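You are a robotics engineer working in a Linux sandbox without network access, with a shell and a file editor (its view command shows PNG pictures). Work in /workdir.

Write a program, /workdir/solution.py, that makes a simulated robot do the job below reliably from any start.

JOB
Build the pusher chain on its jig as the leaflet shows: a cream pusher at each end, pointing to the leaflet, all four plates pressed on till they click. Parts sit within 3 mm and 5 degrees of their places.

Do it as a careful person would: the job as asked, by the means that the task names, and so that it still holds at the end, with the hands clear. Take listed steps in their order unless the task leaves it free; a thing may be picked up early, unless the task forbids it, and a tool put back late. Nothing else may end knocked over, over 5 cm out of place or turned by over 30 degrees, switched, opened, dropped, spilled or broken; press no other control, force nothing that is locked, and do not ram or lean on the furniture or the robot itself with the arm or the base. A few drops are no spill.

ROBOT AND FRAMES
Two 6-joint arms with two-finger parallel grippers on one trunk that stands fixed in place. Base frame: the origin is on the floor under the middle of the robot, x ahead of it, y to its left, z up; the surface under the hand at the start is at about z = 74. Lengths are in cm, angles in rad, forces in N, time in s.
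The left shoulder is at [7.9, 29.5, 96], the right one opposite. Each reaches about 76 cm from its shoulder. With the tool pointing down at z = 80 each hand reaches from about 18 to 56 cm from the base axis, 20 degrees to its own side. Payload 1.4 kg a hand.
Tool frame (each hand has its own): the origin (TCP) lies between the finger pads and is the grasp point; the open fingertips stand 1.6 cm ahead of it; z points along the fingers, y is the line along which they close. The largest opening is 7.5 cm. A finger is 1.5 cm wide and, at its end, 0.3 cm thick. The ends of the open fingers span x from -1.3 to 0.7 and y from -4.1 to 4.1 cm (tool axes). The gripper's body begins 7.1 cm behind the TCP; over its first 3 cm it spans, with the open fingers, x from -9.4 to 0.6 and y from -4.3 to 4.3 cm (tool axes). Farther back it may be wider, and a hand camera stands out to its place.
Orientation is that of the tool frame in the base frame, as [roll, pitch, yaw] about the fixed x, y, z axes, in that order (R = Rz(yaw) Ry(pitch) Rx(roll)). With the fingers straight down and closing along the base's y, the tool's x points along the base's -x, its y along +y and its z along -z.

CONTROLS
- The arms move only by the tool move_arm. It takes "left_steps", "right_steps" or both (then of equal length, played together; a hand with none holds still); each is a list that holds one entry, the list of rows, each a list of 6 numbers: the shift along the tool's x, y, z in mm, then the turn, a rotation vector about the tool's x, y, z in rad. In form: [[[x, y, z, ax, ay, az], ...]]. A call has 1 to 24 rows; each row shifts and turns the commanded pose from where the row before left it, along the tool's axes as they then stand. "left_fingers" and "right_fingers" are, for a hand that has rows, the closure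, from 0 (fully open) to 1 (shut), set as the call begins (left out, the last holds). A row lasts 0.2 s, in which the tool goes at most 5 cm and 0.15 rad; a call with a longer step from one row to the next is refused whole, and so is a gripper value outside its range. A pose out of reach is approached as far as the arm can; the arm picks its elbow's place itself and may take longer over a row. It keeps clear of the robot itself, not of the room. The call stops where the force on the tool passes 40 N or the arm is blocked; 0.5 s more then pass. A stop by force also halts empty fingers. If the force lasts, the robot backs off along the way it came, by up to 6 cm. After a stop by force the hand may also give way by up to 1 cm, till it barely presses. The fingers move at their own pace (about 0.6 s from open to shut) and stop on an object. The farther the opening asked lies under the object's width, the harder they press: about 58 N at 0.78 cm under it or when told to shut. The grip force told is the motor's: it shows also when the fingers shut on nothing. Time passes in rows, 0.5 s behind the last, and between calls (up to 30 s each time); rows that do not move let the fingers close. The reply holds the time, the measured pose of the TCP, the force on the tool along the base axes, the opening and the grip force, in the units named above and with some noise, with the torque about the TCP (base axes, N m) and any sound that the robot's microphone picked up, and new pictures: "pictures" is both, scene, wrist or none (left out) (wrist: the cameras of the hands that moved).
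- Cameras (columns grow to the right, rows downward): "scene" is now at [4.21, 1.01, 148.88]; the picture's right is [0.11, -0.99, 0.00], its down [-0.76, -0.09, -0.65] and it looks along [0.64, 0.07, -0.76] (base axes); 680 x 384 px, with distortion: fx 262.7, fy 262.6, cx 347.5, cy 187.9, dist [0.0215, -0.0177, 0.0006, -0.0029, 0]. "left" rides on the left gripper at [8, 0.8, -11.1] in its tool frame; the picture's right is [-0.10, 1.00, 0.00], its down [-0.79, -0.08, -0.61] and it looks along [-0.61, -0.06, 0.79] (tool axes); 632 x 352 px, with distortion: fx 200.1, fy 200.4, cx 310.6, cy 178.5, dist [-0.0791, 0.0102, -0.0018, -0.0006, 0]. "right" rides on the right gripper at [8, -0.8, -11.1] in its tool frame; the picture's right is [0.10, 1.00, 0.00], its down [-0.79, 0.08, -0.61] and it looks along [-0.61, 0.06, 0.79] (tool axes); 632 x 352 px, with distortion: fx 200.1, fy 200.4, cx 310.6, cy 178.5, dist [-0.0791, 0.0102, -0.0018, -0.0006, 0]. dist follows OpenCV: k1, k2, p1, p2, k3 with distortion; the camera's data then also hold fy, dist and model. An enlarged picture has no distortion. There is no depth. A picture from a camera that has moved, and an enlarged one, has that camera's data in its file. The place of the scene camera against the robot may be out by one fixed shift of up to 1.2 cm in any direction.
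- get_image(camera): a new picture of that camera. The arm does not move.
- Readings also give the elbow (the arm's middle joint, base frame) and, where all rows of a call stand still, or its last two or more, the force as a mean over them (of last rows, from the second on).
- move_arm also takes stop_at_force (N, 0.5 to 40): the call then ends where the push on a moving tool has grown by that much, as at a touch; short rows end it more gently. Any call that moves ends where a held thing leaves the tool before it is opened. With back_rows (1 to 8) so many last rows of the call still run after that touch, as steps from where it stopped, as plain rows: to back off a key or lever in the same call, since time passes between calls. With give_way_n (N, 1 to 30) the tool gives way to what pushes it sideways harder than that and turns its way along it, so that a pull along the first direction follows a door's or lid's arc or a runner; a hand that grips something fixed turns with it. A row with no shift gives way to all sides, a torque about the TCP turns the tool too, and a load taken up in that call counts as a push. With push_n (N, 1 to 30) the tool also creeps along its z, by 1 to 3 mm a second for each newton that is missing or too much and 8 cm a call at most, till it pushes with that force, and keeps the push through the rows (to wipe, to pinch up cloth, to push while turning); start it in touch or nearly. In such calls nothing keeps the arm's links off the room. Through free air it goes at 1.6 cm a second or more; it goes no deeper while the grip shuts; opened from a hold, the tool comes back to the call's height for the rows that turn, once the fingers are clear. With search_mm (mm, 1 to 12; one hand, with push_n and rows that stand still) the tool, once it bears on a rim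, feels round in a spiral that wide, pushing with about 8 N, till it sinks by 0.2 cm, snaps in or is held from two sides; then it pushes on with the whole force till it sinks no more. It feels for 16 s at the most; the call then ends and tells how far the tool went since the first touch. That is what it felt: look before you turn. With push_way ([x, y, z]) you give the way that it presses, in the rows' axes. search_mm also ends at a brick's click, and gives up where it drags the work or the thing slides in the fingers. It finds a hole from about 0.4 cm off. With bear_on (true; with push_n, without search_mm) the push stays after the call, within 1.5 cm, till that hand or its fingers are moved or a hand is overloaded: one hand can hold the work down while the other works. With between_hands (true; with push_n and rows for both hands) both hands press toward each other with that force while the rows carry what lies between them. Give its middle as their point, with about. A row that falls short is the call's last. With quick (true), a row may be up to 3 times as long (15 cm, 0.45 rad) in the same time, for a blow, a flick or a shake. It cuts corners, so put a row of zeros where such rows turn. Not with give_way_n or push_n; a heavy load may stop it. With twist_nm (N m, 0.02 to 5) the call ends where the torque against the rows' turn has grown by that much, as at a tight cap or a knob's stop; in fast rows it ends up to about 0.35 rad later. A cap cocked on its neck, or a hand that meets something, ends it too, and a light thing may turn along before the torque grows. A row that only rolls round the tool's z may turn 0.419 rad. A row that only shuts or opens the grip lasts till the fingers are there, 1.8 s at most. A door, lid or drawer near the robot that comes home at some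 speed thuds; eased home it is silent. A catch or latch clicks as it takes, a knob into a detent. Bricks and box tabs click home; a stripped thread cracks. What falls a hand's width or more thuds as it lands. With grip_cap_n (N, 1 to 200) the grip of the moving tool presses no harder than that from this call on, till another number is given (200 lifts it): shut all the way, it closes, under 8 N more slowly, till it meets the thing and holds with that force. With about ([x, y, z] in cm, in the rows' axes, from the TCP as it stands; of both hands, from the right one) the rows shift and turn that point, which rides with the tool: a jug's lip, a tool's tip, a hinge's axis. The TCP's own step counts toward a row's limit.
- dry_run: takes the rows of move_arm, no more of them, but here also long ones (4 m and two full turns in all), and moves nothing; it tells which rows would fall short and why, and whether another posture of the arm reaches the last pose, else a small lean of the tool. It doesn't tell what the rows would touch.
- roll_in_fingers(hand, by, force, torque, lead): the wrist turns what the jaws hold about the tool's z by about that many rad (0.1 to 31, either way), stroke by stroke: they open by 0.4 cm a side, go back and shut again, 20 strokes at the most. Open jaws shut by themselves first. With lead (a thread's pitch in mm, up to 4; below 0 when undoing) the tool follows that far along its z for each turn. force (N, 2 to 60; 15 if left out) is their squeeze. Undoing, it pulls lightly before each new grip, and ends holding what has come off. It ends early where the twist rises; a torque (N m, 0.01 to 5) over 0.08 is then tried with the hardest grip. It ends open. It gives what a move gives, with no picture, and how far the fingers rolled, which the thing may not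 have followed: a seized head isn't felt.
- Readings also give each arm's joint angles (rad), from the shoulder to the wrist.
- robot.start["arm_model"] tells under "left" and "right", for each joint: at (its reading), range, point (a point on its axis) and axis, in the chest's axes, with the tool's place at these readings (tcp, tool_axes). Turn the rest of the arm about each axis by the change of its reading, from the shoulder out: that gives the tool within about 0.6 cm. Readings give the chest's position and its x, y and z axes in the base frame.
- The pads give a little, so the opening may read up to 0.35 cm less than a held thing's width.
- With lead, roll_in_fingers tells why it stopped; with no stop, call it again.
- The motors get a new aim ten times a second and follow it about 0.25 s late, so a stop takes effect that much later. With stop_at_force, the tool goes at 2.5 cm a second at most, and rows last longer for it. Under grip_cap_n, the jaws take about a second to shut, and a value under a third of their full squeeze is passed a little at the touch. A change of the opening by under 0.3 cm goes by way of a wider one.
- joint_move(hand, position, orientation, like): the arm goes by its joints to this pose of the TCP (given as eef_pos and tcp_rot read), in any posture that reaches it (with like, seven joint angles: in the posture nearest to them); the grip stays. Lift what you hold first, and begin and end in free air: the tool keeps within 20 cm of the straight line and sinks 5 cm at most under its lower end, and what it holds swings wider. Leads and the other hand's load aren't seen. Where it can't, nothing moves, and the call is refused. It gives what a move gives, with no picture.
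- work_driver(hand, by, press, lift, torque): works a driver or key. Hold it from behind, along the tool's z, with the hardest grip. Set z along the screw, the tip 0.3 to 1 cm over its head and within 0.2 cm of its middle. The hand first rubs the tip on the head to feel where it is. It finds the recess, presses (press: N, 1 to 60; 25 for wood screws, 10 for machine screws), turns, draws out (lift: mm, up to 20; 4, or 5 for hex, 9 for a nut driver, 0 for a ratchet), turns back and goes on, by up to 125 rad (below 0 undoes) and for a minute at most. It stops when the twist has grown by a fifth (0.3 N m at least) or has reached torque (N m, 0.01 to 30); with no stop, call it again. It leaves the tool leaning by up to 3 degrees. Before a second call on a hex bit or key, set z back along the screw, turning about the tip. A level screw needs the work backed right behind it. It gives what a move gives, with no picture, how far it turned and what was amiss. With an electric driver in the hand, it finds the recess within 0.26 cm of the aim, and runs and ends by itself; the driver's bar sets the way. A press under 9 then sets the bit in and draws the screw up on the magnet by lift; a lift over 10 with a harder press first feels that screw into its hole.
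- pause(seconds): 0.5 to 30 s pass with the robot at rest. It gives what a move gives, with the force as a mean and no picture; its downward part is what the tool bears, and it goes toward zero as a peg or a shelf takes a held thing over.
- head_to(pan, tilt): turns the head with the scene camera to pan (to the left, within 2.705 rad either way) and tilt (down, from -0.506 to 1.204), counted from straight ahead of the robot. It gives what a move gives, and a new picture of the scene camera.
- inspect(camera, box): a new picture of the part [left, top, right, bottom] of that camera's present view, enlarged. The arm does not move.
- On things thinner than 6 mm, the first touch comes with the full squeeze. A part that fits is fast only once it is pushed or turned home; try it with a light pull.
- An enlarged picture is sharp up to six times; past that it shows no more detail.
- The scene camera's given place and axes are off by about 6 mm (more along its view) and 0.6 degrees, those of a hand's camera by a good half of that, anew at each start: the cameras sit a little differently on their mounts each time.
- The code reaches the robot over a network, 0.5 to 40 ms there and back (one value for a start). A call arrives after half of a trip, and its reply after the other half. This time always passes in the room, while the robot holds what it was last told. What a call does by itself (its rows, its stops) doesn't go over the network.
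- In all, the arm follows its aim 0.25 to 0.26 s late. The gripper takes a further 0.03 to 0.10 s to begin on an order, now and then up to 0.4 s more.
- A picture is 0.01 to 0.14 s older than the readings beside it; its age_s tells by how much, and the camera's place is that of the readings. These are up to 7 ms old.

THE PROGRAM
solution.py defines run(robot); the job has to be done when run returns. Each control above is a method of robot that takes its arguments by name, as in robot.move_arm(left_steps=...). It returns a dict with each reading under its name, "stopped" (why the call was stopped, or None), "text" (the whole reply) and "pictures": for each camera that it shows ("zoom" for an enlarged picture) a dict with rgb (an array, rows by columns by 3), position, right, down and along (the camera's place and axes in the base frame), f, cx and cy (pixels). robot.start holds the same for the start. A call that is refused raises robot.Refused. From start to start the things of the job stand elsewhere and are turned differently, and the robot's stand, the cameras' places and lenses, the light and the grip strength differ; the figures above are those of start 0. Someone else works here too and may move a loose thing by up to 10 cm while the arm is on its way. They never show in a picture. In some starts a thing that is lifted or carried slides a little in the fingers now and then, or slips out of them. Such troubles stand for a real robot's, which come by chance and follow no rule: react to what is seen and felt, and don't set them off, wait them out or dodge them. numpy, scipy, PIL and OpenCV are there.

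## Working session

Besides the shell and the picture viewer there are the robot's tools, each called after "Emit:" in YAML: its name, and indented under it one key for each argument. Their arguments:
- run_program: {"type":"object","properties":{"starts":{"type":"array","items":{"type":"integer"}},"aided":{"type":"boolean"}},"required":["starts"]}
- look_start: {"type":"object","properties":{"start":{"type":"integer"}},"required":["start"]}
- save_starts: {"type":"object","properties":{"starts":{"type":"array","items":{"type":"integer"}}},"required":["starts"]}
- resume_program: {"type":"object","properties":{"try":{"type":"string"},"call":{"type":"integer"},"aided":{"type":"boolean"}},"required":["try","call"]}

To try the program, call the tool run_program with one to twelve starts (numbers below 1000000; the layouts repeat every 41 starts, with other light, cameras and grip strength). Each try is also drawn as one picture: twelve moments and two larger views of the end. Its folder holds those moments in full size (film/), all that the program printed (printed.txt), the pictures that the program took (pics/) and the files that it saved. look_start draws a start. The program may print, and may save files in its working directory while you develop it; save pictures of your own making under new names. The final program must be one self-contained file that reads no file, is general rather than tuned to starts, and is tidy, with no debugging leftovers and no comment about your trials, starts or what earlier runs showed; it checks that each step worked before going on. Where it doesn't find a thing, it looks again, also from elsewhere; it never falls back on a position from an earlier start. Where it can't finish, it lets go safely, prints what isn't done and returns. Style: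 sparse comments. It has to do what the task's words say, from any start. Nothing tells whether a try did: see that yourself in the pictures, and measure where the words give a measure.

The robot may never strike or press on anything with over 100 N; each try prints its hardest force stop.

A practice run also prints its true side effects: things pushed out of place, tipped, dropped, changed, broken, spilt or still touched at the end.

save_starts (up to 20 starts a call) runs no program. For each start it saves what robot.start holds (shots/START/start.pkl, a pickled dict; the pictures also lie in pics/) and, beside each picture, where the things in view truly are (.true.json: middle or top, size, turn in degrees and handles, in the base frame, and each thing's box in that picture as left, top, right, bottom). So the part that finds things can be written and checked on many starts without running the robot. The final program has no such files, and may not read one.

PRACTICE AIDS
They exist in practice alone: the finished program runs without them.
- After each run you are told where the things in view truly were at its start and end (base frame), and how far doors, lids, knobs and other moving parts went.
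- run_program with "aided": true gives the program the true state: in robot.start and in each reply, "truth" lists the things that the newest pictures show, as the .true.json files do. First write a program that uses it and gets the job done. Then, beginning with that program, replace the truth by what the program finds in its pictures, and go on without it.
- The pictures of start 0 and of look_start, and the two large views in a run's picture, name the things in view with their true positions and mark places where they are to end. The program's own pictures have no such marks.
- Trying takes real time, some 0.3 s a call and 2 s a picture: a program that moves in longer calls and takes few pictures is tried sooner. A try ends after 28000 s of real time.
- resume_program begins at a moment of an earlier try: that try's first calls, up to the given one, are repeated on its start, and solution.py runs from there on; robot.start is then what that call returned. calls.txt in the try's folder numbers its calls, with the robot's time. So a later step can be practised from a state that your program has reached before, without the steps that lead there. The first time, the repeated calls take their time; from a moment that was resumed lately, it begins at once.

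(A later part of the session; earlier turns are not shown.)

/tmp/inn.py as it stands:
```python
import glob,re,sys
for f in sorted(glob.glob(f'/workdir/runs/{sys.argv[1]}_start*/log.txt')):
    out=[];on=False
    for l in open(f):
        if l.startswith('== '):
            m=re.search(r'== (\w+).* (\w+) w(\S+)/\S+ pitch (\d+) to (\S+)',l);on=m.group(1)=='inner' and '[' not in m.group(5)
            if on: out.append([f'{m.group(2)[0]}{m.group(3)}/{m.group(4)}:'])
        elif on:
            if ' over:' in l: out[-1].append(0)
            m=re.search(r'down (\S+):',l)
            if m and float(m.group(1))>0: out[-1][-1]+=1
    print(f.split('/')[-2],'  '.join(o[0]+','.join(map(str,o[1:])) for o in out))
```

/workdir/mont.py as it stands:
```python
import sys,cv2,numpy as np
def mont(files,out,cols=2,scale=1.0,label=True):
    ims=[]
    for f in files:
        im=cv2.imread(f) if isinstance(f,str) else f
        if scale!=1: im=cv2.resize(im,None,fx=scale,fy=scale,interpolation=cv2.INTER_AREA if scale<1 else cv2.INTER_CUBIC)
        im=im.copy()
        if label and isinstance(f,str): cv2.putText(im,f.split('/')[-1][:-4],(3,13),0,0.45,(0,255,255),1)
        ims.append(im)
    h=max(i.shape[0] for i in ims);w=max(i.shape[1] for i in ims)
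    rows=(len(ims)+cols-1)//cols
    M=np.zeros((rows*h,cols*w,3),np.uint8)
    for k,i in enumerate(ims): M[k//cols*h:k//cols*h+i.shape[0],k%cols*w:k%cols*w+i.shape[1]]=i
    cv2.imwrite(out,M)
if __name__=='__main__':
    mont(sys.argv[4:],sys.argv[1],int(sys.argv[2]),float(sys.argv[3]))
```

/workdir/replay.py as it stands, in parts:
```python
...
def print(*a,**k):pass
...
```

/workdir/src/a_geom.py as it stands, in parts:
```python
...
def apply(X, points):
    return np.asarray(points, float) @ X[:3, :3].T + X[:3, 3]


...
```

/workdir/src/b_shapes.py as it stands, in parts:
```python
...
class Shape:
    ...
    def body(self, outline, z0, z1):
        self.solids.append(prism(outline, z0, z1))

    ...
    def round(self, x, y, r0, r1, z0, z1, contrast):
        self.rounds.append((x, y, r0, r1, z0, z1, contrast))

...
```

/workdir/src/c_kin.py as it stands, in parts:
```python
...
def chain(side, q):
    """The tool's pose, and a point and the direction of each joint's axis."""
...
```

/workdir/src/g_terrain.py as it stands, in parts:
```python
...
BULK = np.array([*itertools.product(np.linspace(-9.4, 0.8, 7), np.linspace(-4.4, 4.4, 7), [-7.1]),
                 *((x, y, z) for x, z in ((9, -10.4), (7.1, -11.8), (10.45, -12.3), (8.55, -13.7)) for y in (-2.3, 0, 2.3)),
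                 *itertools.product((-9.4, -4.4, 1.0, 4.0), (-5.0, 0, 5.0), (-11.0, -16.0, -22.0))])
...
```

Emit:
run_program:
  starts: [20,21,22,23,24,25,26,27,28,29,30,47]
  aided: false

```text
start 20: the program ran to its end; ended at 1094 s after 848 calls; force stops 0; side effects: none; picture: runs/019_start20/film.png
truly, at the start (base frame, cm): pin link middle [49.6, 44.1, 75.4], turned -129.0 degrees; inner link middle [28.5, -16.9, 74.9], turned 45.0 degrees; pin link middle [33.0, 37.2, 75.4], turned -134.0 degrees; inner link middle [53.0, -22.6, 74.9], turned -103.0 degrees; pin link middle [26.0, 39.6, 75.4], turned -95.0 degrees; inner link middle [42.9, -20.5, 74.9], turned -107.0 degrees; pin link middle [44.4, 36.6, 75.4], turned 147.0 degrees; inner link middle [37.1, -15.1, 74.9], turned 116.0 degrees; pusher plate middle [40.1, 14.1, 74.8], turned -173.0 degrees; plain plate middle [30.2, 24.5, 75.6], turned -60.0 degrees; plain plate middle [38.6, -7.9, 74.2], turned 28.0 degrees; pusher plate middle [27.5, 4.4, 74.9], turned -127.0 degrees
truly, at the end (base frame, cm): pin link middle [47.5, 8.2, 76.6], turned -90.0 degrees; inner link middle [47.5, 19.0, 76.4], turned -90.0 degrees; pin link middle [47.5, 22.6, 76.6], turned -90.0 degrees; inner link middle [47.5, 4.6, 76.4], turned -90.0 degrees; pin link middle [47.5, 1.1, 76.6], turned 90.0 degrees; inner link middle [47.5, 11.8, 76.4], turned -90.0 degrees; pin link middle [47.5, 15.4, 76.6], turned 90.0 degrees; inner link middle [47.5, -2.5, 76.4], turned -90.0 degrees; pusher plate middle [50.3, 1.0, 78.0], turned -91.0 degrees; plain plate middle [47.5, 15.4, 77.5], turned -90.0 degrees; plain plate middle [47.5, 8.2, 77.5], turned -90.0 degrees; pusher plate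 middle [50.3, 22.5, 78.0], turned -90.0 degrees

start 21: the program ran to its end; ended at 1015 s after 807 calls; force stops 0; side effects: none; picture: runs/019_start21/film.png
truly, at the start (base frame, cm): pin link middle [51.1, 35.8, 75.4], turned -41.0 degrees; inner link middle [50.9, -37.4, 74.9], turned 175.0 degrees; pin link middle [40.9, 25.0, 75.4], turned -119.0 degrees; inner link middle [40.0, -35.2, 74.9], turned 80.0 degrees; pin link middle [38.1, 35.3, 75.4], turned -145.0 degrees; inner link middle [55.9, -24.7, 74.9], turned 74.0 degrees; pin link middle [27.8, 47.2, 75.4], turned 180.0 degrees; inner link middle [42.0, -24.6, 74.9], turned -1.0 degrees; pusher plate middle [27.9, 10.5, 74.9], turned -134.0 degrees; plain plate middle [33.2, 23.0, 74.5], turned -116.0 degrees; plain plate middle [40.0, -12.2, 74.5], turned -39.0 degrees; pusher plate middle [38.2, 8.8, 75.3], turned 174.0 degrees
truly, at the end (base frame, cm): pin link middle [47.5, -3.9, 76.6], turned -90.0 degrees; inner link middle [47.5, 6.8, 76.4], turned -91.0 degrees; pin link middle [47.5, 17.6, 76.6], turned -90.0 degrees; inner link middle [47.5, -0.3, 76.4], turned -90.0 degrees; pin link middle [47.5, 3.2, 76.6], turned -90.0 degrees; inner link middle [47.5, 14.0, 76.4], turned -90.0 degrees; pin link middle [47.5, 10.4, 76.6], turned 89.0 degrees; inner link middle [47.5, -7.5, 76.4], turned 89.0 degrees; pusher plate middle [50.3, 17.6, 78.0], turned -90.0 degrees; plain plate middle [47.5, 10.4, 77.5], turned 89.0 degrees; plain plate middle [47.5, 3.2, 77.5], turned 90.0 degrees; pusher plate middle [50.4, -3.9, 78.0], turned -90.0 degrees

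start 22: the program ran to its end; ended at 1256 s after 950 calls; force stops 0; side effects: none; picture: runs/019_start22/film.png
truly, at the start (base frame, cm): pin link middle [47.8, 27.0, 75.4], turned 87.0 degrees; inner link middle [46.9, -33.4, 74.9], turned 56.0 degrees; pin link middle [23.3, 18.6, 75.4], turned 174.0 degrees; inner link middle [30.7, -33.6, 74.9], turned 105.0 degrees; pin link middle [25.5, 32.0, 75.4], turned 48.0 degrees; inner link middle [37.0, -46.9, 74.9], turned -15.0 degrees; pin link middle [21.2, 8.2, 75.4], turned 32.0 degrees; inner link middle [46.0, -49.6, 74.9], turned -98.0 degrees; pusher plate middle [40.0, -5.0, 76.0], turned -21.0 degrees; plain plate middle [43.2, 3.4, 75.6], turned 40.0 degrees; plain plate middle [21.2, -21.4, 74.2], turned 47.0 degrees; pusher plate middle [42.6, -17.9, 76.0], turned 28.0 degrees; leaflet middle [65.5, -0.5, 87.3], turned -109.0 degrees
truly, at the end (base frame, cm): pin link middle [42.5, 2.5, 76.6], turned 90.0 degrees; inner link middle [42.5, -1.0, 76.4], turned 89.0 degrees; pin link middle [42.5, -4.6, 76.6], turned -90.0 degrees; inner link middle [42.5, -8.2, 76.4], turned -90.0 degrees; pin link middle [42.5, -11.8, 76.6], turned 90.0 degrees; inner link middle [42.5, -15.4, 76.4], turned 91.0 degrees; pin link middle [42.5, -19.0, 76.6], turned 90.0 degrees; inner link middle [42.5, -22.5, 76.4], turned 90.0 degrees; pusher plate middle [45.3, 2.6, 78.0], turned -90.0 degrees; plain plate middle [42.5, -4.6, 77.5], turned -90.0 degrees; plain plate middle [42.5, -11.8, 77.5], turned 90.0 degrees; pusher plate middle [45.3, -19.0, 78.0], turned -90.0 degrees

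start 23: the program ran to its end; ended at 1015 s after 788 calls; force stops 0; side effects: none; picture: runs/019_start23/film.png
truly, at the start (base frame, cm): pin link middle [32.1, 28.1, 75.4], turned 69.0 degrees; inner link middle [39.8, -26.9, 74.9], turned 151.0 degrees; pin link middle [45.9, 29.0, 75.4], turned -129.0 degrees; inner link middle [35.2, -16.9, 74.9], turned 67.0 degrees; pin link middle [52.6, 43.3, 75.4], turned 154.0 degrees; inner link middle [26.7, 4.2, 74.9], turned 71.0 degrees; pin link middle [40.9, 20.4, 75.4], turned 68.0 degrees; inner link middle [29.4, -29.0, 74.9], turned 83.0 degrees; pusher plate middle [29.9, 13.1, 75.5], turned 117.0 degrees; plain plate middle [48.8, 10.3, 75.6], turned 149.0 degrees; plain plate middle [28.7, -9.2, 75.3], turned -169.0 degrees; pusher plate middle [45.4, 1.9, 75.9], turned -88.0 degrees
truly, at the end (base frame, cm): pin link middle [47.5, 10.3, 76.6], turned 90.0 degrees; inner link middle [47.5, -0.4, 76.4], turned -90.0 degrees; pin link middle [47.5, 3.2, 76.6], turned -90.0 degrees; inner link middle [47.5, -7.5, 76.4], turned 90.0 degrees; pin link middle [47.5, -4.0, 76.6], turned 90.0 degrees; inner link middle [47.6, 13.9, 76.4], turned 89.0 degrees; pin link middle [47.5, 17.5, 76.6], turned 91.0 degrees; inner link middle [47.6, 6.7, 76.4], turned -90.0 degrees; pusher plate middle [50.4, -3.9, 78.0], turned -90.0 degrees; plain plate middle [47.5, 3.2, 77.5], turned 90.0 degrees; plain plate middle [47.5, 10.3, 77.5], turned -90.0 degrees; pusher plate middle [50.4, 17.5, 78.0], turned -89.0 degrees

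start 24: the program ran to its end; ended at 1186 s after 861 calls; force stops 0; side effects: none; picture: runs/019_start24/film.png
truly, at the start (base frame, cm): pin link middle [62.1, 37.8, 75.4], turned 4.0 degrees; inner link middle [33.3, -18.5, 74.9], turned 95.0 degrees; pin link middle [62.5, 24.1, 75.4], turned 129.0 degrees; inner link middle [45.7, -25.7, 74.9], turned -121.0 degrees; pin link middle [56.6, 30.8, 75.4], turned -145.0 degrees; inner link middle [36.4, -30.5, 74.9], turned 162.0 degrees; pin link middle [51.1, 20.6, 75.4], turned 153.0 degrees; inner link middle [57.6, -28.4, 74.9], turned 138.0 degrees; pusher plate middle [50.8, -3.5, 76.1], turned 142.0 degrees; plain plate middle [54.0, 12.9, 75.6], turned -11.0 degrees; plain plate middle [44.0, -7.0, 74.6], turned 37.0 degrees; pusher plate middle [33.8, -4.4, 75.6], turned -19.0 degrees
truly, at the end (base frame, cm): pin link middle [52.5, -9.0, 76.6], turned 90.0 degrees; inner link middle [52.5, -12.6, 76.4], turned -90.0 degrees; pin link middle [52.5, -1.8, 76.6], turned 90.0 degrees; inner link middle [52.5, -5.4, 76.4], turned 90.0 degrees; pin link middle [52.5, 5.3, 76.6], turned -90.0 degrees; inner link middle [52.5, 8.9, 76.4], turned 89.0 degrees; pin link middle [52.5, 12.5, 76.6], turned -90.0 degrees; inner link middle [52.5, 1.7, 76.4], turned 91.0 degrees; pusher plate middle [55.3, 12.5, 78.0], turned -90.0 degrees; plain plate middle [52.5, 5.3, 77.5], turned 90.0 degrees; plain plate middle [52.5, -1.8, 77.5], turned 90.0 degrees; pusher plate middle [55.3, -9.0, 78.0], turned -90.0 degrees

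start 25: the program ran to its end; ended at 1037 s after 778 calls; force stops 0; side effects: none; picture: runs/019_start25/film.png
truly, at the start (base frame, cm): pin link middle [43.6, 36.9, 75.4], turned 22.0 degrees; inner link middle [43.6, -25.7, 74.9], turned -29.0 degrees; pin link middle [48.7, 29.2, 75.4], turned 43.0 degrees; inner link middle [48.2, -15.9, 74.9], turned -178.0 degrees; pin link middle [60.5, 49.0, 75.4], turned 6.0 degrees; inner link middle [53.8, -27.5, 74.9], turned 65.0 degrees; pin link middle [43.9, 43.2, 75.4], turned -165.0 degrees; inner link middle [57.5, -38.2, 74.9], turned -153.0 degrees; pusher plate middle [28.9, 9.6, 75.6], turned -150.0 degrees; plain plate middle [38.8, 28.2, 74.2], turned 66.0 degrees; plain plate middle [34.8, -6.7, 74.8], turned -177.0 degrees; pusher plate middle [34.3, 1.0, 76.3], turned -90.0 degrees
truly, at the end (base frame, cm): pin link middle [47.5, 3.2, 76.6], turned -90.0 degrees; inner link middle [47.5, -7.5, 76.4], turned 91.0 degrees; pin link middle [47.5, 17.6, 76.6], turned 90.0 degrees; inner link middle [47.5, 14.0, 76.4], turned -91.0 degrees; pin link middle [47.5, -4.0, 76.6], turned -90.0 degrees; inner link middle [47.5, -0.4, 76.4], turned 89.0 degrees; inner link middle [47.5, 6.7, 76.4], turned 90.0 degrees; pusher plate middle [50.4, 17.6, 78.0], turned -90.0 degrees; plain plate middle [47.5, 10.4, 77.5], turned -90.0 degrees; plain plate middle [47.5, 3.2, 77.5], turned 90.0 degrees; pusher plate middle [50.3, -3.9, 78.0], turned -89.0 degrees

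start 26: the program ran to its end; ended at 1062 s after 808 calls; force stops 0; side effects: none; picture: runs/019_start26/film.png
truly, at the start (base frame, cm): pin link middle [49.6, 18.7, 75.4], turned 104.0 degrees; inner link middle [39.5, -31.9, 74.9], turned -11.0 degrees; pin link middle [44.9, 25.1, 75.4], turned -87.0 degrees; inner link middle [29.5, -28.9, 74.9], turned 121.0 degrees; pin link middle [28.3, 18.7, 75.4], turned -48.0 degrees; inner link middle [33.8, -53.1, 74.9], turned 35.0 degrees; pin link middle [40.4, 15.1, 75.4], turned -12.0 degrees; inner link middle [49.8, -33.8, 74.9], turned -171.0 degrees; pusher plate middle [30.7, -0.6, 75.3], turned -86.0 degrees; plain plate middle [48.4, 0.3, 75.6], turned -136.0 degrees; plain plate middle [33.6, -11.7, 75.6], turned 122.0 degrees; pusher plate middle [30.4, -13.3, 75.7], turned 56.0 degrees; leaflet middle [73.0, -14.7, 87.3], turned -79.0 degrees
truly, at the end (base frame, cm): pin link middle [47.5, -6.8, 76.6], turned 90.0 degrees; inner link middle [47.6, -10.4, 76.4], turned 90.0 degrees; pin link middle [47.5, -14.0, 76.6], turned 90.0 degrees; inner link middle [47.5, 4.0, 76.4], turned -89.0 degrees; pin link middle [47.5, 7.6, 76.6], turned -90.0 degrees; inner link middle [47.5, -17.6, 76.4], turned -90.0 degrees; pin link middle [47.5, 0.4, 76.6], turned 90.0 degrees; inner link middle [47.5, -3.2, 76.4], turned -90.0 degrees; pusher plate middle [50.3, 7.5, 78.0], turned -90.0 degrees; plain plate middle [47.5, -6.8, 77.5], turned -90.0 degrees; plain plate middle [47.5, 0.4, 77.5], turned 90.0 degrees; pusher plate middle [50.4, -14.0, 78.0], turned -90.0 degrees

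start 27: the program ran to its end; ended at 1347 s after 1025 calls; force stops 0; side effects: none; picture: runs/019_start27/film.png
truly, at the start (base frame, cm): pin link middle [47.2, 17.4, 75.4], turned -68.0 degrees; inner link middle [41.0, -37.5, 74.9], turned 58.0 degrees; pin link middle [34.3, 20.4, 75.4], turned -8.0 degrees; inner link middle [37.0, -49.3, 74.9], turned 81.0 degrees; pin link middle [39.3, 33.5, 75.4], turned 92.0 degrees; inner link middle [33.4, -29.0, 74.9], turned -30.0 degrees; pin link middle [38.7, 26.8, 75.4], turned -167.0 degrees; inner link middle [57.3, -42.1, 74.9], turned -47.0 degrees; pusher plate middle [40.6, -6.5, 76.1], turned 61.0 degrees; plain plate middle [36.8, 10.6, 74.2], turned 101.0 degrees; plain plate middle [43.0, -21.5, 75.5], turned -122.0 degrees; pusher plate middle [24.9, -13.0, 75.5], turned -114.0 degrees; leaflet middle [68.2, -9.2, 87.3], turned -101.0 degrees
truly, at the end (base frame, cm): pin link middle [42.5, 0.4, 76.6], turned -91.0 degrees; inner link middle [42.5, -10.4, 76.4], turned -90.0 degrees; pin link middle [42.5, 7.6, 76.6], turned 90.0 degrees; inner link middle [42.5, -17.6, 76.4], turned -90.0 degrees; pin link middle [42.5, -14.0, 76.6], turned 90.0 degrees; inner link middle [42.5, -3.2, 76.4], turned 90.0 degrees; pin link middle [42.5, -6.8, 76.6], turned -90.0 degrees; inner link middle [42.5, 4.0, 76.4], turned 90.0 degrees; pusher plate middle [45.3, -14.0, 78.0], turned -90.0 degrees; plain plate middle [42.5, 0.4, 77.5], turned 90.0 degrees; plain plate middle [42.5, -6.8, 77.5], turned -90.0 degrees; pusher plate middle [45.4, 7.6, 78.0], turned -90.0 degrees

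start 28: the program ran to its end; ended at 1085 s after 832 calls; force stops 0; side effects: none; picture: runs/019_start28/film.png
truly, at the start (base frame, cm): pin link middle [22.5, 17.4, 75.4], turned -82.0 degrees; inner link middle [31.4, -53.4, 74.9], turned 101.0 degrees; pin link middle [36.9, 35.6, 75.4], turned -116.0 degrees; inner link middle [53.3, -30.6, 74.9], turned 180.0 degrees; pin link middle [39.8, 14.1, 75.4], turned -61.0 degrees; inner link middle [43.0, -51.3, 74.9], turned -101.0 degrees; pin link middle [40.8, 27.3, 75.4], turned 45.0 degrees; inner link middle [38.2, -29.2, 74.9], turned 142.0 degrees; pusher plate middle [28.3, -2.3, 75.7], turned 33.0 degrees; plain plate middle [41.5, -1.2, 75.6], turned -32.0 degrees; plain plate middle [35.9, -18.5, 74.2], turned 56.0 degrees; pusher plate middle [43.4, -14.3, 76.1], turned -175.0 degrees; leaflet middle [64.1, 2.1, 87.3], turned -100.0 degrees
truly, at the end (base frame, cm): pin link middle [42.5, -11.8, 76.6], turned -90.0 degrees; inner link middle [42.5, -15.4, 76.4], turned -90.0 degrees; pin link middle [42.5, -19.0, 76.6], turned -90.0 degrees; inner link middle [42.5, -8.2, 76.4], turned -89.0 degrees; pin link middle [42.5, 2.6, 76.6], turned -90.0 degrees; inner link middle [42.5, -22.6, 76.4], turned 89.0 degrees; pin link middle [42.5, -4.6, 76.6], turned 90.0 degrees; inner link middle [42.5, -1.0, 76.4], turned 90.0 degrees; pusher plate middle [45.4, 2.5, 78.0], turned -90.0 degrees; plain plate middle [42.5, -11.8, 77.5], turned 90.0 degrees; plain plate middle [42.5, -4.6, 77.5], turned 90.0 degrees; pusher plate middle [45.4, -19.0, 78.0], turned -90.0 degrees

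start 29: the program ran to its end; ended at 1254 s after 901 calls; force stops 0; side effects: none; picture: runs/019_start29/film.png
truly, at the start (base frame, cm): pin link middle [33.2, 31.4, 75.4], turned 157.0 degrees; inner link middle [45.4, 5.7, 74.9], turned -59.0 degrees; pin link middle [47.0, 41.0, 75.4], turned 21.0 degrees; inner link middle [38.2, -23.9, 74.9], turned -66.0 degrees; pin link middle [56.7, 38.2, 75.4], turned -150.0 degrees; inner link middle [43.2, -39.0, 74.9], turned -70.0 degrees; pin link middle [42.9, 24.5, 75.4], turned -125.0 degrees; inner link middle [68.8, -18.8, 74.9], turned -8.0 degrees; pusher plate middle [31.4, 9.1, 74.8], turned 13.0 degrees; plain plate middle [39.9, 13.2, 75.3], turned -126.0 degrees; plain plate middle [51.1, -6.2, 75.6], turned -36.0 degrees; pusher plate middle [33.3, -2.0, 75.5], turned -29.0 degrees
truly, at the end (base frame, cm): pin link middle [52.5, 17.5, 76.6], turned 91.0 degrees; inner link middle [52.6, 14.0, 76.4], turned 90.0 degrees; pin link middle [52.5, 3.2, 76.6], turned -90.0 degrees; inner link middle [52.5, -7.5, 76.4], turned 90.0 degrees; pin link middle [52.5, -3.9, 76.6], turned -90.0 degrees; inner link middle [52.5, -0.4, 76.4], turned -90.0 degrees; pin link middle [52.5, 10.4, 76.6], turned -90.0 degrees; inner link middle [52.6, 6.8, 76.4], turned 90.0 degrees; pusher plate middle [55.4, 17.6, 78.0], turned -89.0 degrees; plain plate middle [52.5, 10.4, 77.5], turned -90.0 degrees; plain plate middle [52.5, 3.2, 77.5], turned 90.0 degrees; pusher plate middle [55.3, -4.0, 78.0], turned -90.0 degrees

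start 30: the program ran to its end; ended at 1207 s after 840 calls; force stops 0; side effects: none; picture: runs/019_start30/film.png
truly, at the start (base frame, cm): pin link middle [37.5, 24.8, 75.4], turned -63.0 degrees; inner link middle [40.5, -21.0, 74.9], turned 171.0 degrees; pin link middle [44.4, 43.9, 75.4], turned 142.0 degrees; inner link middle [26.8, -40.7, 74.9], turned 8.0 degrees; pin link middle [28.7, 24.3, 75.4], turned 29.0 degrees; inner link middle [45.7, -36.0, 74.9], turned 98.0 degrees; pin link middle [36.9, 33.9, 75.4], turned 70.0 degrees; inner link middle [32.2, -30.7, 74.9], turned 141.0 degrees; pusher plate middle [25.6, 6.9, 76.1], turned -114.0 degrees; plain plate middle [42.9, 11.3, 75.6], turned -5.0 degrees; plain plate middle [21.8, -16.9, 74.2], turned 87.0 degrees; pusher plate middle [28.2, -8.0, 76.1], turned -5.0 degrees; leaflet middle [67.2, -11.9, 87.3], turned -83.0 degrees
truly, at the end (base frame, cm): pin link middle [42.5, 5.4, 76.6], turned -89.0 degrees; inner link middle [42.5, -12.5, 76.4], turned -90.0 degrees; pin link middle [42.5, -1.8, 76.6], turned 90.0 degrees; inner link middle [42.4, 9.0, 76.4], turned 90.0 degrees; pin link middle [42.5, 12.6, 76.6], turned 90.0 degrees; inner link middle [42.5, 1.8, 76.4], turned -90.0 degrees; pin link middle [42.5, -9.0, 76.6], turned 89.0 degrees; inner link middle [42.6, -5.3, 76.4], turned -90.0 degrees; pusher plate middle [25.6, 6.9, 76.1], turned -114.0 degrees; plain plate middle [42.5, 5.4, 77.5], turned -89.0 degrees; plain plate middle [21.8, -16.9, 74.2], turned 87.0 degrees; pusher plate middle [28.2, -8.0, 76.1], turned -5.0 degrees

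start 47: the program ran to its end; ended at 1533 s after 1161 calls; force stops 0; side effects: none; picture: runs/019_start47/film.png
truly, at the start (base frame, cm): pin link middle [37.7, 40.8, 75.4], turned 11.0 degrees; inner link middle [37.0, -0.4, 74.9], turned 67.0 degrees; pin link middle [55.6, 36.1, 75.4], turned -145.0 degrees; inner link middle [68.4, -5.6, 74.9], turned -169.0 degrees; pin link middle [41.8, 23.3, 75.4], turned -111.0 degrees; inner link middle [46.2, -38.4, 74.9], turned 162.0 degrees; pin link middle [54.1, 24.6, 75.4], turned 13.0 degrees; inner link middle [67.5, -43.3, 74.9], turned 176.0 degrees; pusher plate middle [56.3, 4.3, 76.1], turned 154.0 degrees; plain plate middle [47.4, 8.3, 74.8], turned -8.0 degrees; plain plate middle [50.8, -18.0, 74.8], turned -174.0 degrees; pusher plate middle [50.4, -12.3, 74.8], turned -176.0 degrees
truly, at the end (base frame, cm): pin link middle [57.5, -9.0, 76.6], turned 90.0 degrees; inner link middle [57.5, 8.9, 76.4], turned -91.0 degrees; pin link middle [57.5, -1.8, 76.6], turned -90.0 degrees; inner link middle [57.5, -12.6, 76.4], turned -90.0 degrees; pin link middle [57.5, 12.5, 76.6], turned -89.0 degrees; inner link middle [57.5, -5.4, 76.4], turned 90.0 degrees; pin link middle [57.5, 5.4, 76.6], turned 91.0 degrees; inner link middle [57.5, 1.8, 76.4], turned -90.0 degrees; pusher plate middle [60.4, -9.0, 78.0], turned -90.0 degrees; plain plate middle [57.5, 5.4, 77.5], turned 91.0 degrees; plain plate middle [57.5, -1.8, 77.5], turned 90.0 degrees; pusher plate middle [60.3, 12.5, 78.0], turned -89.0 degrees
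```

```bash
cd /workdir; for f in runs/019_*/log.txt; do echo "== $f"; grep -E 'Setback|NOT SEAT|STOP|CRASH|Not done|AGAIN|chain is built|blocked' $f | cut -c1-150 | uniq -c; done; python /tmp/inn.py 019
```

```text
== runs/019_start20/log.txt
      1 Setback: one plain plate is not where it was seen
      1 The chain is built, and all four plates have clicked.
== runs/019_start21/log.txt
      1 NOT SEATED
      1 The chain is built, and all four plates have clicked.
== runs/019_start22/log.txt
      1 NOT SEATED
      1 blocked [-0.72 -0.6   3.44]
      1 Setback: the fingers do not get round the plain plate
      1 The chain is built, and all four plates have clicked.
== runs/019_start23/log.txt
      1 The chain is built, and all four plates have clicked.
== runs/019_start24/log.txt
      1 The chain is built, and all four plates have clicked.
== runs/019_start25/log.txt
      1 NOT SEATED
      1 The chain is built, and all four plates have clicked.
== runs/019_start26/log.txt
      1 The chain is built, and all four plates have clicked.
== runs/019_start27/log.txt
      1 STOP stopped in row 8 (right hand): the held thing left the tool; the commanded pose is now the measured one [ 0.41  0.54  1.92  0.69  1.46 -1.02] []
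      1 Setback: the right arm fell short: stopped in row 8 (right hand): the held thing left the tool; the commanded pose is now the measured one
      1 Setback: one pin link is not where it was seen
      1 blocked [-0.16 -0.03  3.27]
      1 Setback: the fingers do not get round the plain plate
      2 Setback: no hand can get at one plain plate
      1    AGAIN check
      1 Setback: the plain plate is not rightly between the fingers
      1 The chain is built, and all four plates have clicked.
== runs/019_start28/log.txt
      1 The chain is built, and all four plates have clicked.
== runs/019_start29/log.txt
      2 Setback: one plain plate is not where it was seen
      1 The chain is built, and all four plates have clicked.
== runs/019_start30/log.txt
      1 STOP None [ 0.8   0.15  2.4   0.66  1.6  -0.72] ["ached as far as the arm can: row 16 (row 16: the arm would meet the robot's body; short by 1.4 cm an
      1 Setback: the right arm fell short: out of reach
      1 STOP None [ 0.82  0.11  2.39  0.7   1.63 -0.72] ["ached as far as the arm can: row 16 (row 16: the arm would meet the robot's body; short by 1.1 cm an
      1 Setback: the right arm fell short: out of reach
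      1 STOP None [ 0.81  0.14  2.4   0.67  1.61 -0.73] ["ached as far as the arm can: row 19 (row 19: the arm would meet the robot's body; short by 0.5 cm an
      1 Setback: the right arm fell short: out of reach
      1 STOP None [ 0.8   0.12  2.39  0.7   1.6  -0.73] ["ached as far as the arm can: row 18 (row 18: the arm would meet the robot's body; short by 0.8 cm an
      1 Setback: the right arm fell short: out of reach
      1 STOP None [ 0.8   0.15  2.4   0.67  1.61 -0.73] ["ached as far as the arm can: row 16 (row 16: the arm would meet the robot's body; short by 1.5 cm an
      1 Setback: the right arm fell short: out of reach
      1 STOP None [ 0.81  0.15  2.39  0.68  1.61 -0.73] ["ached as far as the arm can: row 14 (row 14: the arm would meet the robot's body; short by 0.4 cm an
      1 Setback: the right arm fell short: out of reach
      1 STOP None [ 0.81  0.13  2.39  0.7   1.61 -0.73] ["ached as far as the arm can: row 17 (row 17: the arm would meet the robot's body; short by 0.9 cm an
      1 Setback: the right arm fell short: out of reach
      1 STOP None [ 0.81  0.12  2.38  0.72  1.61 -0.72] ["ached as far as the arm can: row 16 (row 16: the arm would meet the robot's body; short by 1.1 cm an
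      1 Setback: the right arm fell short: out of reach
      1 STOP None [ 0.8   0.14  2.41  0.67  1.61 -0.74] ["ached as far as the arm can: row 17 (row 17: the arm would meet the robot's body; short by 1.4 cm an
      1 Setback: the right arm fell short: out of reach
      1 STOP None [ 0.81  0.14  2.39  0.7   1.61 -0.72] ["ached as far as the arm can: row 15 (row 15: the arm would meet the robot's body; short by 0.6 cm an
      1 Setback: the right arm fell short: out of reach
      1 STOP None [ 0.74 -0.    2.46  0.66  1.51 -0.79] ["ached as far as the arm can: row 16 (row 16: the arm would meet the robot's body; short by 1.5 cm an
      1 Setback: the right arm fell short: out of reach
      1 STOP None [ 0.81  0.13  2.39  0.69  1.6  -0.72] ["ached as far as the arm can: row 15 (row 15: the arm would meet the robot's body; short by 0.8 cm an
      1 Setback: the right arm fell short: out of reach
      1 STOP None [ 0.74  0.01  2.47  0.64  1.52 -0.8 ] ["ached as far as the arm can: row 13 (row 13: the arm would meet the robot's body; short by 1.3 cm an
      1 Setback: the right arm fell short: out of reach
      1 STOP None [ 0.81  0.12  2.38  0.71  1.59 -0.72] ["ached as far as the arm can: row 15 (row 15: the arm would meet the robot's body; short by 1.0 cm an
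      1 Setback: the right arm fell short: out of reach
      1 STOP None [ 0.81  0.12  2.38  0.73  1.6  -0.73] ["ached as far as the arm can: row 18 (row 18: the arm would meet the robot's body; short by 1.2 cm an
      1 Setback: the right arm fell short: out of reach
      1 Not done: plain plate 2, pusher plate 1, pusher plate 2
== runs/019_start47/log.txt
      1 Setback: one plain plate is not where it was seen
      1    AGAIN check
      1 Setback: the plain plate is not rightly between the fingers
      1    AGAIN sight_both
      1 NOT SEATED
      1 Setback: the hand's camera does not make out the jig
      1 The chain is built, and all four plates have clicked.
019_start20 l1.8/7:6  r1.8/8:7  r1.8/22:3  l1.8/0:3
019_start21 r1.8/1:4  r1.8/7:7  r1.8/23:1  l1.8/0:3
019_start22 r1.8/1:5  r1.8/1:5  r1.8/0:4  r1.8/0:5
019_start23 l1.8/1:5  r1.8/0:3  r1.8/15:5  l1.8/8:6
019_start24 r1.8/0:4  r1.8/7:5  l1.8/8:6  r5.4/30:5
019_start25 r1.8/0:4  r1.8/15:3  l1.8/7:4  l1.8/0:4
019_start26 r1.8/1:3  r1.8/0:5  r1.8/8:3  r1.8/23:9
019_start27 r1.8/2:4  r1.8/0:8  r1.8/1:5  r1.8/15:3
019_start28 r1.8/1:7  r1.8/1:6  r1.8/1:6  r5.4/0:3
019_start29 l1.8/0:5  r1.8/7:3  r1.8/15:3  l5.4/15:5
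019_start30 r1.8/1:4  r1.8/1:5  r1.8/8:9  l1.8/1:5
019_start47 l1.8/14:6  r1.8/30:4  r5.4/29:6  l1.8/30:3
```

View /workdir/runs/019_start30/film.png

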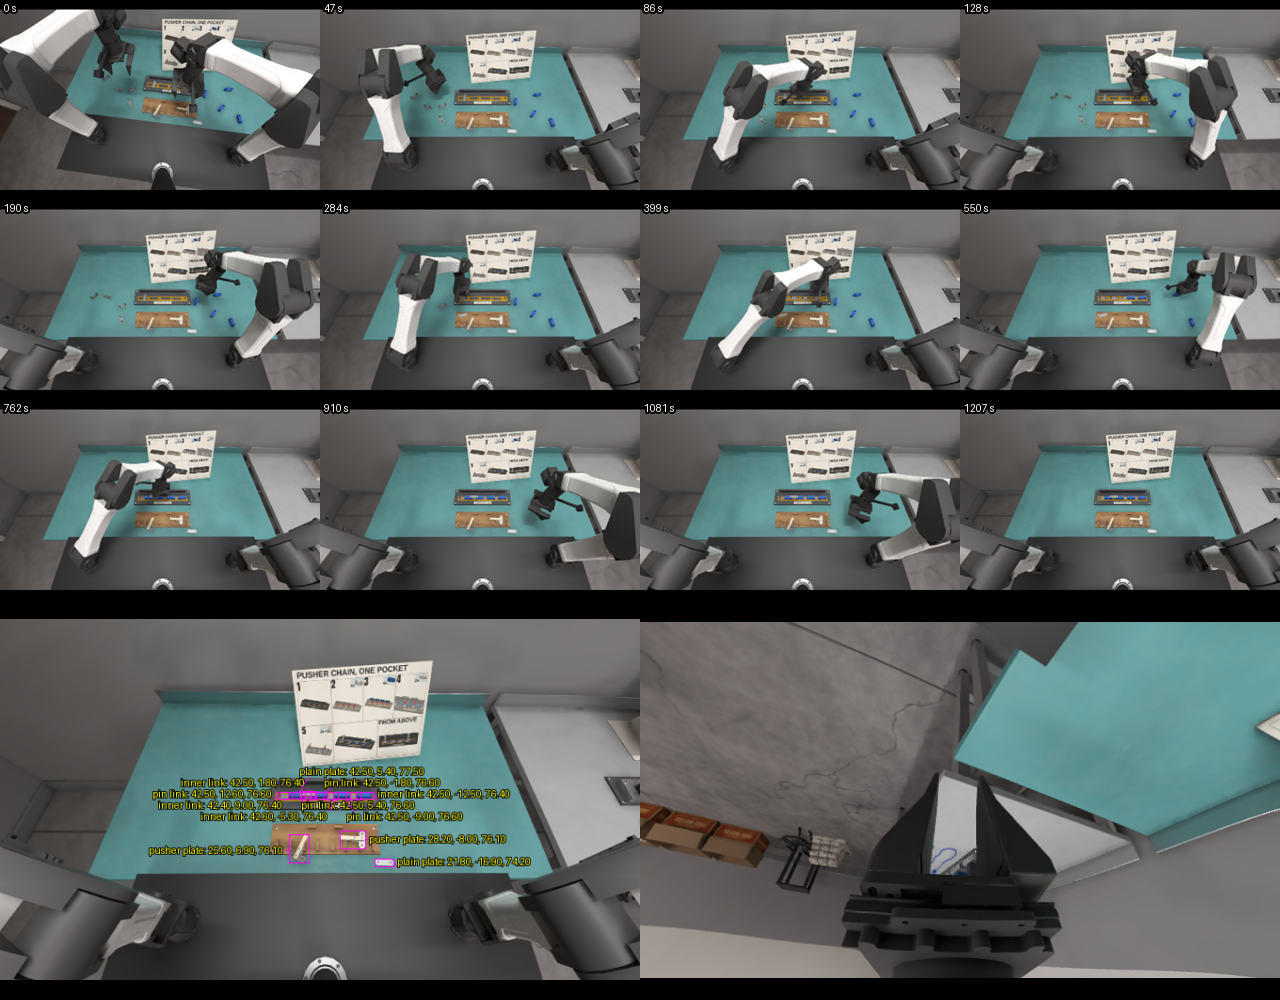

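```bash
cd /workdir; grep -n -B6 -m1 'STOP' runs/019_start30/log.txt | cut -c1-260; tail -n 12 runs/019_start30/calls.txt | cut -c1-250; grep -n 'would meet' runs/019_start30/calls.txt | head -2 | cut -c1-1500; cat > /tmp/b.py <<'EOF'
exec(open('/workdir/dev.py').read())
for q in ([0.8,0.15,2.4,0.66,1.6,-0.72],[0.74,0,2.46,.66,1.51,-.79],[.81,.14,2.39,.7,1.61,-.72]):
    X,P,A=chain('right',np.array(q));print(X.round(2));B=apply(X,BULK);i=np.argsort(B[:,0])[:8];print(np.c_[BULK[i],B[i]].round(1));print(P.round(1))
EOF
python /tmp/b.py; ls *.py; grep -rn "would meet" runs/0{0,1}*/ --include=*.txt -l | head -20
```

```text
332-[89] examine 0.96 [-1.08  0.23  2.62] rot [-0.33  0.13  0.64]
333-   servo 5 [-0.26  0.12  1.09  0.11 -0.06 -0.07]
334-   HEARD snap
335-   force 4 off [-0.45 -0.86 -0.89] F [-2.72  2.3   6.98] snaps 1
336-   force 8 off [-0.48 -0.91 -1.24] F [-2.69  1.89 10.46] snaps 1
337-[90] locate plain plate [0.94 0.94] ends 0.93 face 1.00 share 1.00 tilt 1.6 z 74.18 d [ 1.47 -3.5  -3.72 -2.95 28.92  0.85]
338:STOP None [ 0.8   0.15  2.4   0.66  1.6  -0.72] ["ached as far as the arm can: row 16 (row 16: the arm would meet the robot's body; short by 1.4 cm and 0.0 rad)"]
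829 1177.2 s inspect
830 1177.2 s inspect
831 1177.3 s inspect
832 1177.3 s inspect
833 1177.3 s inspect
834 1190.9 s move_arm
835 1192.5 s move_arm
836 1192.5 s inspect
837 1197.1 s move_arm
838 1198.8 s move_arm
839 1204.3 s move_arm
840 1207.2 s move_arm
[[ -0.05  -1.    -0.03  22.12]
 [ -1.     0.05  -0.07 -18.26]
 [  0.07   0.02  -1.    81.46]
 [  0.     0.     0.     1.  ]]
[[  4.    5.  -11.   17.2 -21.2  92.8]
 [  4.    5.  -16.   17.4 -20.9  97.8]
 [  1.    5.  -11.   17.4 -18.2  92.6]
 [  1.    5.  -16.   17.5 -17.9  97.6]
 [  4.    5.  -22.   17.5 -20.5 103.8]
 [ -4.4   5.  -11.   17.6 -12.9  92.2]
 [  1.    5.  -22.   17.7 -17.5 103.6]
 [ -4.4   5.  -16.   17.8 -12.5  97.2]]
[[  6.  -30.   96. ]
 [  7.4 -28.6  96. ]
 [ 10.1 -25.7 122.1]
 [ 23.1 -12.4 105.1]
 [ 22.8 -12.7  97.7]
 [ 22.8 -12.7  97.7]]
[[ -0.04  -1.    -0.03  21.84]
 [ -1.     0.04   0.06 -18.39]
 [ -0.06   0.03  -1.    82.9 ]
 [  0.     0.     0.     1.  ]]
[[  4.    5.  -11.   17.  -22.8  93.8]
 [  1.    5.  -11.   17.1 -19.8  94. ]
 [  4.    5.  -16.   17.1 -23.1  98.8]
 [  1.    5.  -16.   17.2 -20.1  98.9]
 [  4.    5.  -22.   17.2 -23.5 104.8]
 [ -4.4   5.  -11.   17.3 -14.5  94.3]
 [  1.    5.  -22.   17.4 -20.5 104.9]
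 [ -4.4   5.  -16.   17.4 -14.8  99.3]]
[[  6.  -30.   96. ]
 [  7.5 -28.7  96. ]
 [  7.5 -28.7 122.4]
 [ 22.3 -15.1 107.2]
 [ 22.4 -15.   99.8]
 [ 22.4 -15.   99.8]]
[[ -0.04  -1.    -0.03  21.85]
 [ -1.     0.04  -0.09 -18.5 ]
 [  0.09   0.03  -1.    82.01]
 [  0.     0.     0.     1.  ]]
[[  4.    5.  -11.   17.1 -21.3  93.5]
 [  1.    5.  -11.   17.2 -18.3  93.2]
 [  4.    5.  -16.   17.2 -20.8  98.4]
 [  1.    5.  -16.   17.3 -17.8  98.2]
 [ -4.4   5.  -11.   17.4 -12.9  92.7]
 [  4.    5.  -22.   17.4 -20.3 104.4]
 [  1.    5.  -22.   17.5 -17.3 104.1]
 [ -4.4   5.  -16.   17.5 -12.5  97.7]]
[[  6.  -30.   96. ]
 [  7.4 -28.6  96. ]
 [  9.9 -25.9 122.1]
 [ 23.  -12.1 105.5]
 [ 22.6 -12.6  98.2]
 [ 22.6 -12.6  98.2]]
build.py
bundle.py
dev.py
e1.py
e2.py
e3.py
e4.py
e5.py
e6.py
e7.py
e8.py
e9.py
ed.py
exp_base.py
exp_lib.py
fake.py
geo.py
kin.py
mont.py
replay.py
solution.py
survey.py
t1.py
t10.py
t11.py
t12.py
t13.py
t14.py
t15.py
t16.py
t2.py
t3.py
t4.py
t5.py
t6.py
t7.py
t8.py
t9.py
xlib.py
runs/008_start17/printed.txt
runs/012_start1/log.txt
runs/012_start4/log.txt
runs/019_start30/log.txt
```

```bash
cd /workdir; ls runs/012_start1 runs/012_start4 | grep -v jpg; grep -n 'would meet' runs/012_start*/log.txt runs/008_start17/printed.txt | cut -c1-330 | head; grep -l dry_run *.py; ls runs | tr '\n' ' ' | cut -c1-900; grep -n -A25 'dry_run' e8.py e7.py e5.py | head -80
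```

```text
runs/012_start1:
calls.txt
film
film.png
log.txt
pics
printed.txt
solution.py

runs/012_start4:
calls.txt
film
film.png
log.txt
pics
printed.txt
solution.py
runs/012_start1/log.txt:32:left hand out of reach, approached as far as the arm can: row 24 (row 24: the arm would meet the robot's body; short by 0.4 cm and 0.017 rad)
runs/012_start1/log.txt:54:left hand out of reach, approached as far as the arm can: row 2 (row 2: the arm would meet the robot's body; short by 0.4 cm and 0.035 rad)
runs/012_start1/log.txt:76:left hand out of reach, approached as far as the arm can: row 2 (row 2: the arm would meet the robot's body; short by 1.3 cm and 0.035 rad)
runs/012_start1/log.txt:98:left hand out of reach, approached as far as the arm can: row 2 (row 2: the arm would meet the robot's body; short by 0.4 cm and 0.035 rad)
runs/012_start1/log.txt:120:left hand out of reach, approached as far as the arm can: row 9 (row 9: the arm would meet the robot's body; short by 0.3 cm and 0.017 rad)
runs/012_start1/log.txt:142:left hand out of reach, approached as far as the arm can: row 2 (row 2: the arm would meet the robot's body; short by 1.5 cm and 0.087 rad)
runs/012_start1/log.txt:164:left hand out of reach, approached as far as the arm can: row 2 (row 2: the arm would meet the robot's body; short by 1.0 cm and 0.052 rad)
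runs/012_start1/log.txt:186:left hand out of reach, approached as far as the arm can: row 3 (row 3: the arm would meet the robot's body; short by 0.3 cm and 0.035 rad)
runs/012_start1/log.txt:208:left hand out of reach, approached as far as the arm can: row 2 (row 2: the arm would meet the robot's body; short by 0.5 cm and 0.035 rad)
runs/012_start1/log.txt:230:left hand out of reach, approached as far as the arm can: row 2 (row 2: the arm would meet the robot's body; short by 0.7 cm and 0.087 rad)
e7.py
002_start1 003_start0 004_start0 005_start0 006_start0 007_start0 007_start1 008_start10 008_start11 008_start13 008_start15 008_start16 008_start17 008_start18 008_start2 008_start4 008_start5 008_start6 008_start7 009_start0 010_start0 010_start2 011_start0 011_start2 012_start1 012_start4 013_start0 013_start1 013_start10 013_start4 014_start1 014_start2 014_start3 015_start0 015_start1 015_start5 016_start11 016_start12 016_start13 016_start14 016_start17 016_start18 016_start2 016_start4 016_start6 016_start7 016_start8 016_start9 017_start1 017_start10 017_start11 017_start13 017_start15 017_start16 017_start19 017_start2 017_start3 017_start5 017_start6 017_start9 018_start1 018_start11 018_start13 018_start18 018_start19 018_start3 018_start43 018_start47 018_start51 018_start52 018_start54 018_start6 019_start20 019_start21 019_start22 019_start23 019_start24 019_start25 019_sta
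e7.py:12:        r=b.robot.dry_run(**{arm.side+'_steps':[rows]});out.append((arm.side,qs,r['text']))
e7.py-13-    return out
e7.py-14-def spiral(a,g,X,push,radius,turns=4):
e7.py-15-    n=8*turns;path=[]
e7.py-16-    for k in range(n+1):
e7.py-17-        r=radius*k/n;path.append(a.cal.joints(g.tool_for(shifted(X,[r*np.cos(k*np.pi/4),r*np.sin(k*np.pi/4),-push]))))
e7.py-18-    for k in range(0,n,8):
e7.py-19-        a.follow(path[k+1:k+9]);a.goal=a.cal.hand(path[k+8])
e7.py-20-        if g.X[2,3]<X[2,3]+.12:return k//8+1
e7.py-21-    return -1
e7.py-22-def run(robot):
e7.py-23-    b=prepare(robot);pickle.dump(bodymap(b,b.arms[0],120)+bodymap(b,b.arms[1],60),open('body.pkl','wb'));clear(b)
e7.py-24-    seat=PIN_SEATS[1];T=[b.jig@seat.pose(seat.release,t) for t in seat.turns]
e7.py-25-    for k in range(3):
e7.py-26-        try:
e7.py-27-            p=min((p for p in b.parts if p.kind==seat.kind),key=lambda p:plan(b,p,T).cost);m=approach(b,p,T);g=pick(b,p,m);break
e7.py-28-        except Setback as e:recover(b)
e7.py-29-    turn=0 if (inv(b.jig)@m.X)[0,0]>0 else np.pi;a=g.arm;rng=np.random.default_rng(0)
e7.py-30-    def at():return (inv(jig@seat.pose())@g.X)[:3,3]*10
e7.py-31-    for trial in range(18):
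e7.py-32-        if trial%3==0:jig=line_up(b,g,seat,turn);ang=rng.uniform(0,6.3);off=np.array([np.cos(ang),np.sin(ang),0])*.12
e7.py-33-        S=jig@seat.pose(None,turn);meth='ABD'[trial%3]
e7.py-34-        if meth=='D':
e7.py-35-            res=[]
e7.py-36-            for k in range(6):
e7.py-37-                a.glide(g.tool_for(raised(S,1.2)),.5);a.glide(g.tool_for(raised(S,-.5)),.35,1);e=at();res.append(e.round(1).tolist())
```

```bash
cd /workdir; head -13 e7.py; ls -la runs/012_start1/*.pkl runs/013*/*.pkl 2>/dev/null; python - <<'EOF'
import pickle,glob
for f in glob.glob('/workdir/runs/01*/body.pkl'):
    d=pickle.load(open(f,'rb'));print(f,len(d))
    for e in d[:6]:print(e[0],len(e[1]),e[2][:500])
EOF
```

```text
def bodymap(b,arm,n):
    s=-SIDES[arm.side];rng=np.random.default_rng(int(b.jig[0,3]*1000));out=[]
    b.park(but=arm);arm.travel(pose([38,24*s,84],tool(0)),b.terrain())
    A=forward(arm.side,arm.aim)
    while len(out)<n:
        X=pose([rng.uniform(14,34),s*rng.uniform(-15,50),rng.choice([rng.uniform(75,80),rng.uniform(75,92)])],tool(rng.uniform(-125,125)*DEG,rng.uniform(-35,35)*DEG,rng.uniform(-12,12)*DEG))
        q=joints_for(arm.side,X)
        if leeway(q)<0.05:continue
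        qs=np.linspace(arm.aim,q,13);rows=[]
        for u,v in zip(qs,qs[1:]):
            D=inv(forward(arm.side,u))@forward(arm.side,v);rows.append([float(x) for x in np.r_[D[:3,3]*10,rotvec(D[:3,:3])]])
        r=b.robot.dry_run(**{arm.side+'_steps':[rows]});out.append((arm.side,qs,r['text']))
    return out
-rw-r--r-- 1 agent agent 131817 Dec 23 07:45 runs/013_start0/body.pkl
-rw-r--r-- 1 agent agent 129866 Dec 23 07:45 runs/013_start1/body.pkl
-rw-r--r-- 1 agent agent 131244 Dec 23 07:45 runs/013_start10/body.pkl
-rw-r--r-- 1 agent agent 130034 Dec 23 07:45 runs/013_start4/body.pkl
/workdir/runs/013_start10/body.pkl 180
left 13 every row is in reach
left 13 every row is in reach
left 13 every row is in reach
left 13 every row is in reach
left 13 every row is in reach
left 13 every row is in reach
/workdir/runs/013_start4/body.pkl 180
left 13 every row is in reach
left 13 every row is in reach
left 13 every row is in reach
left 13 every row is in reach
left 13 every row is in reach
left 13 every row is in reach
/workdir/runs/013_start1/body.pkl 180
left 13 every row is in reach
left 13 every row is in reach
left 13 every row is in reach
left 13 every row is in reach
left 13 left hand would fall short: row 12 (row 12: the arm would meet the robot's body; short by 0.4 cm and 0.017 rad; no clear posture reaches the last pose from here; it does with the tool turned by [-0.192, 0.175, 0.07] rad about the base axes)
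left 13 every row is in reach
/workdir/runs/013_start0/body.pkl 180
left 13 every row is in reach
left 13 every row is in reach
left 13 every row is in reach
left 13 every row is in reach
left 13 every row is in reach
left 13 every row is in reach
```

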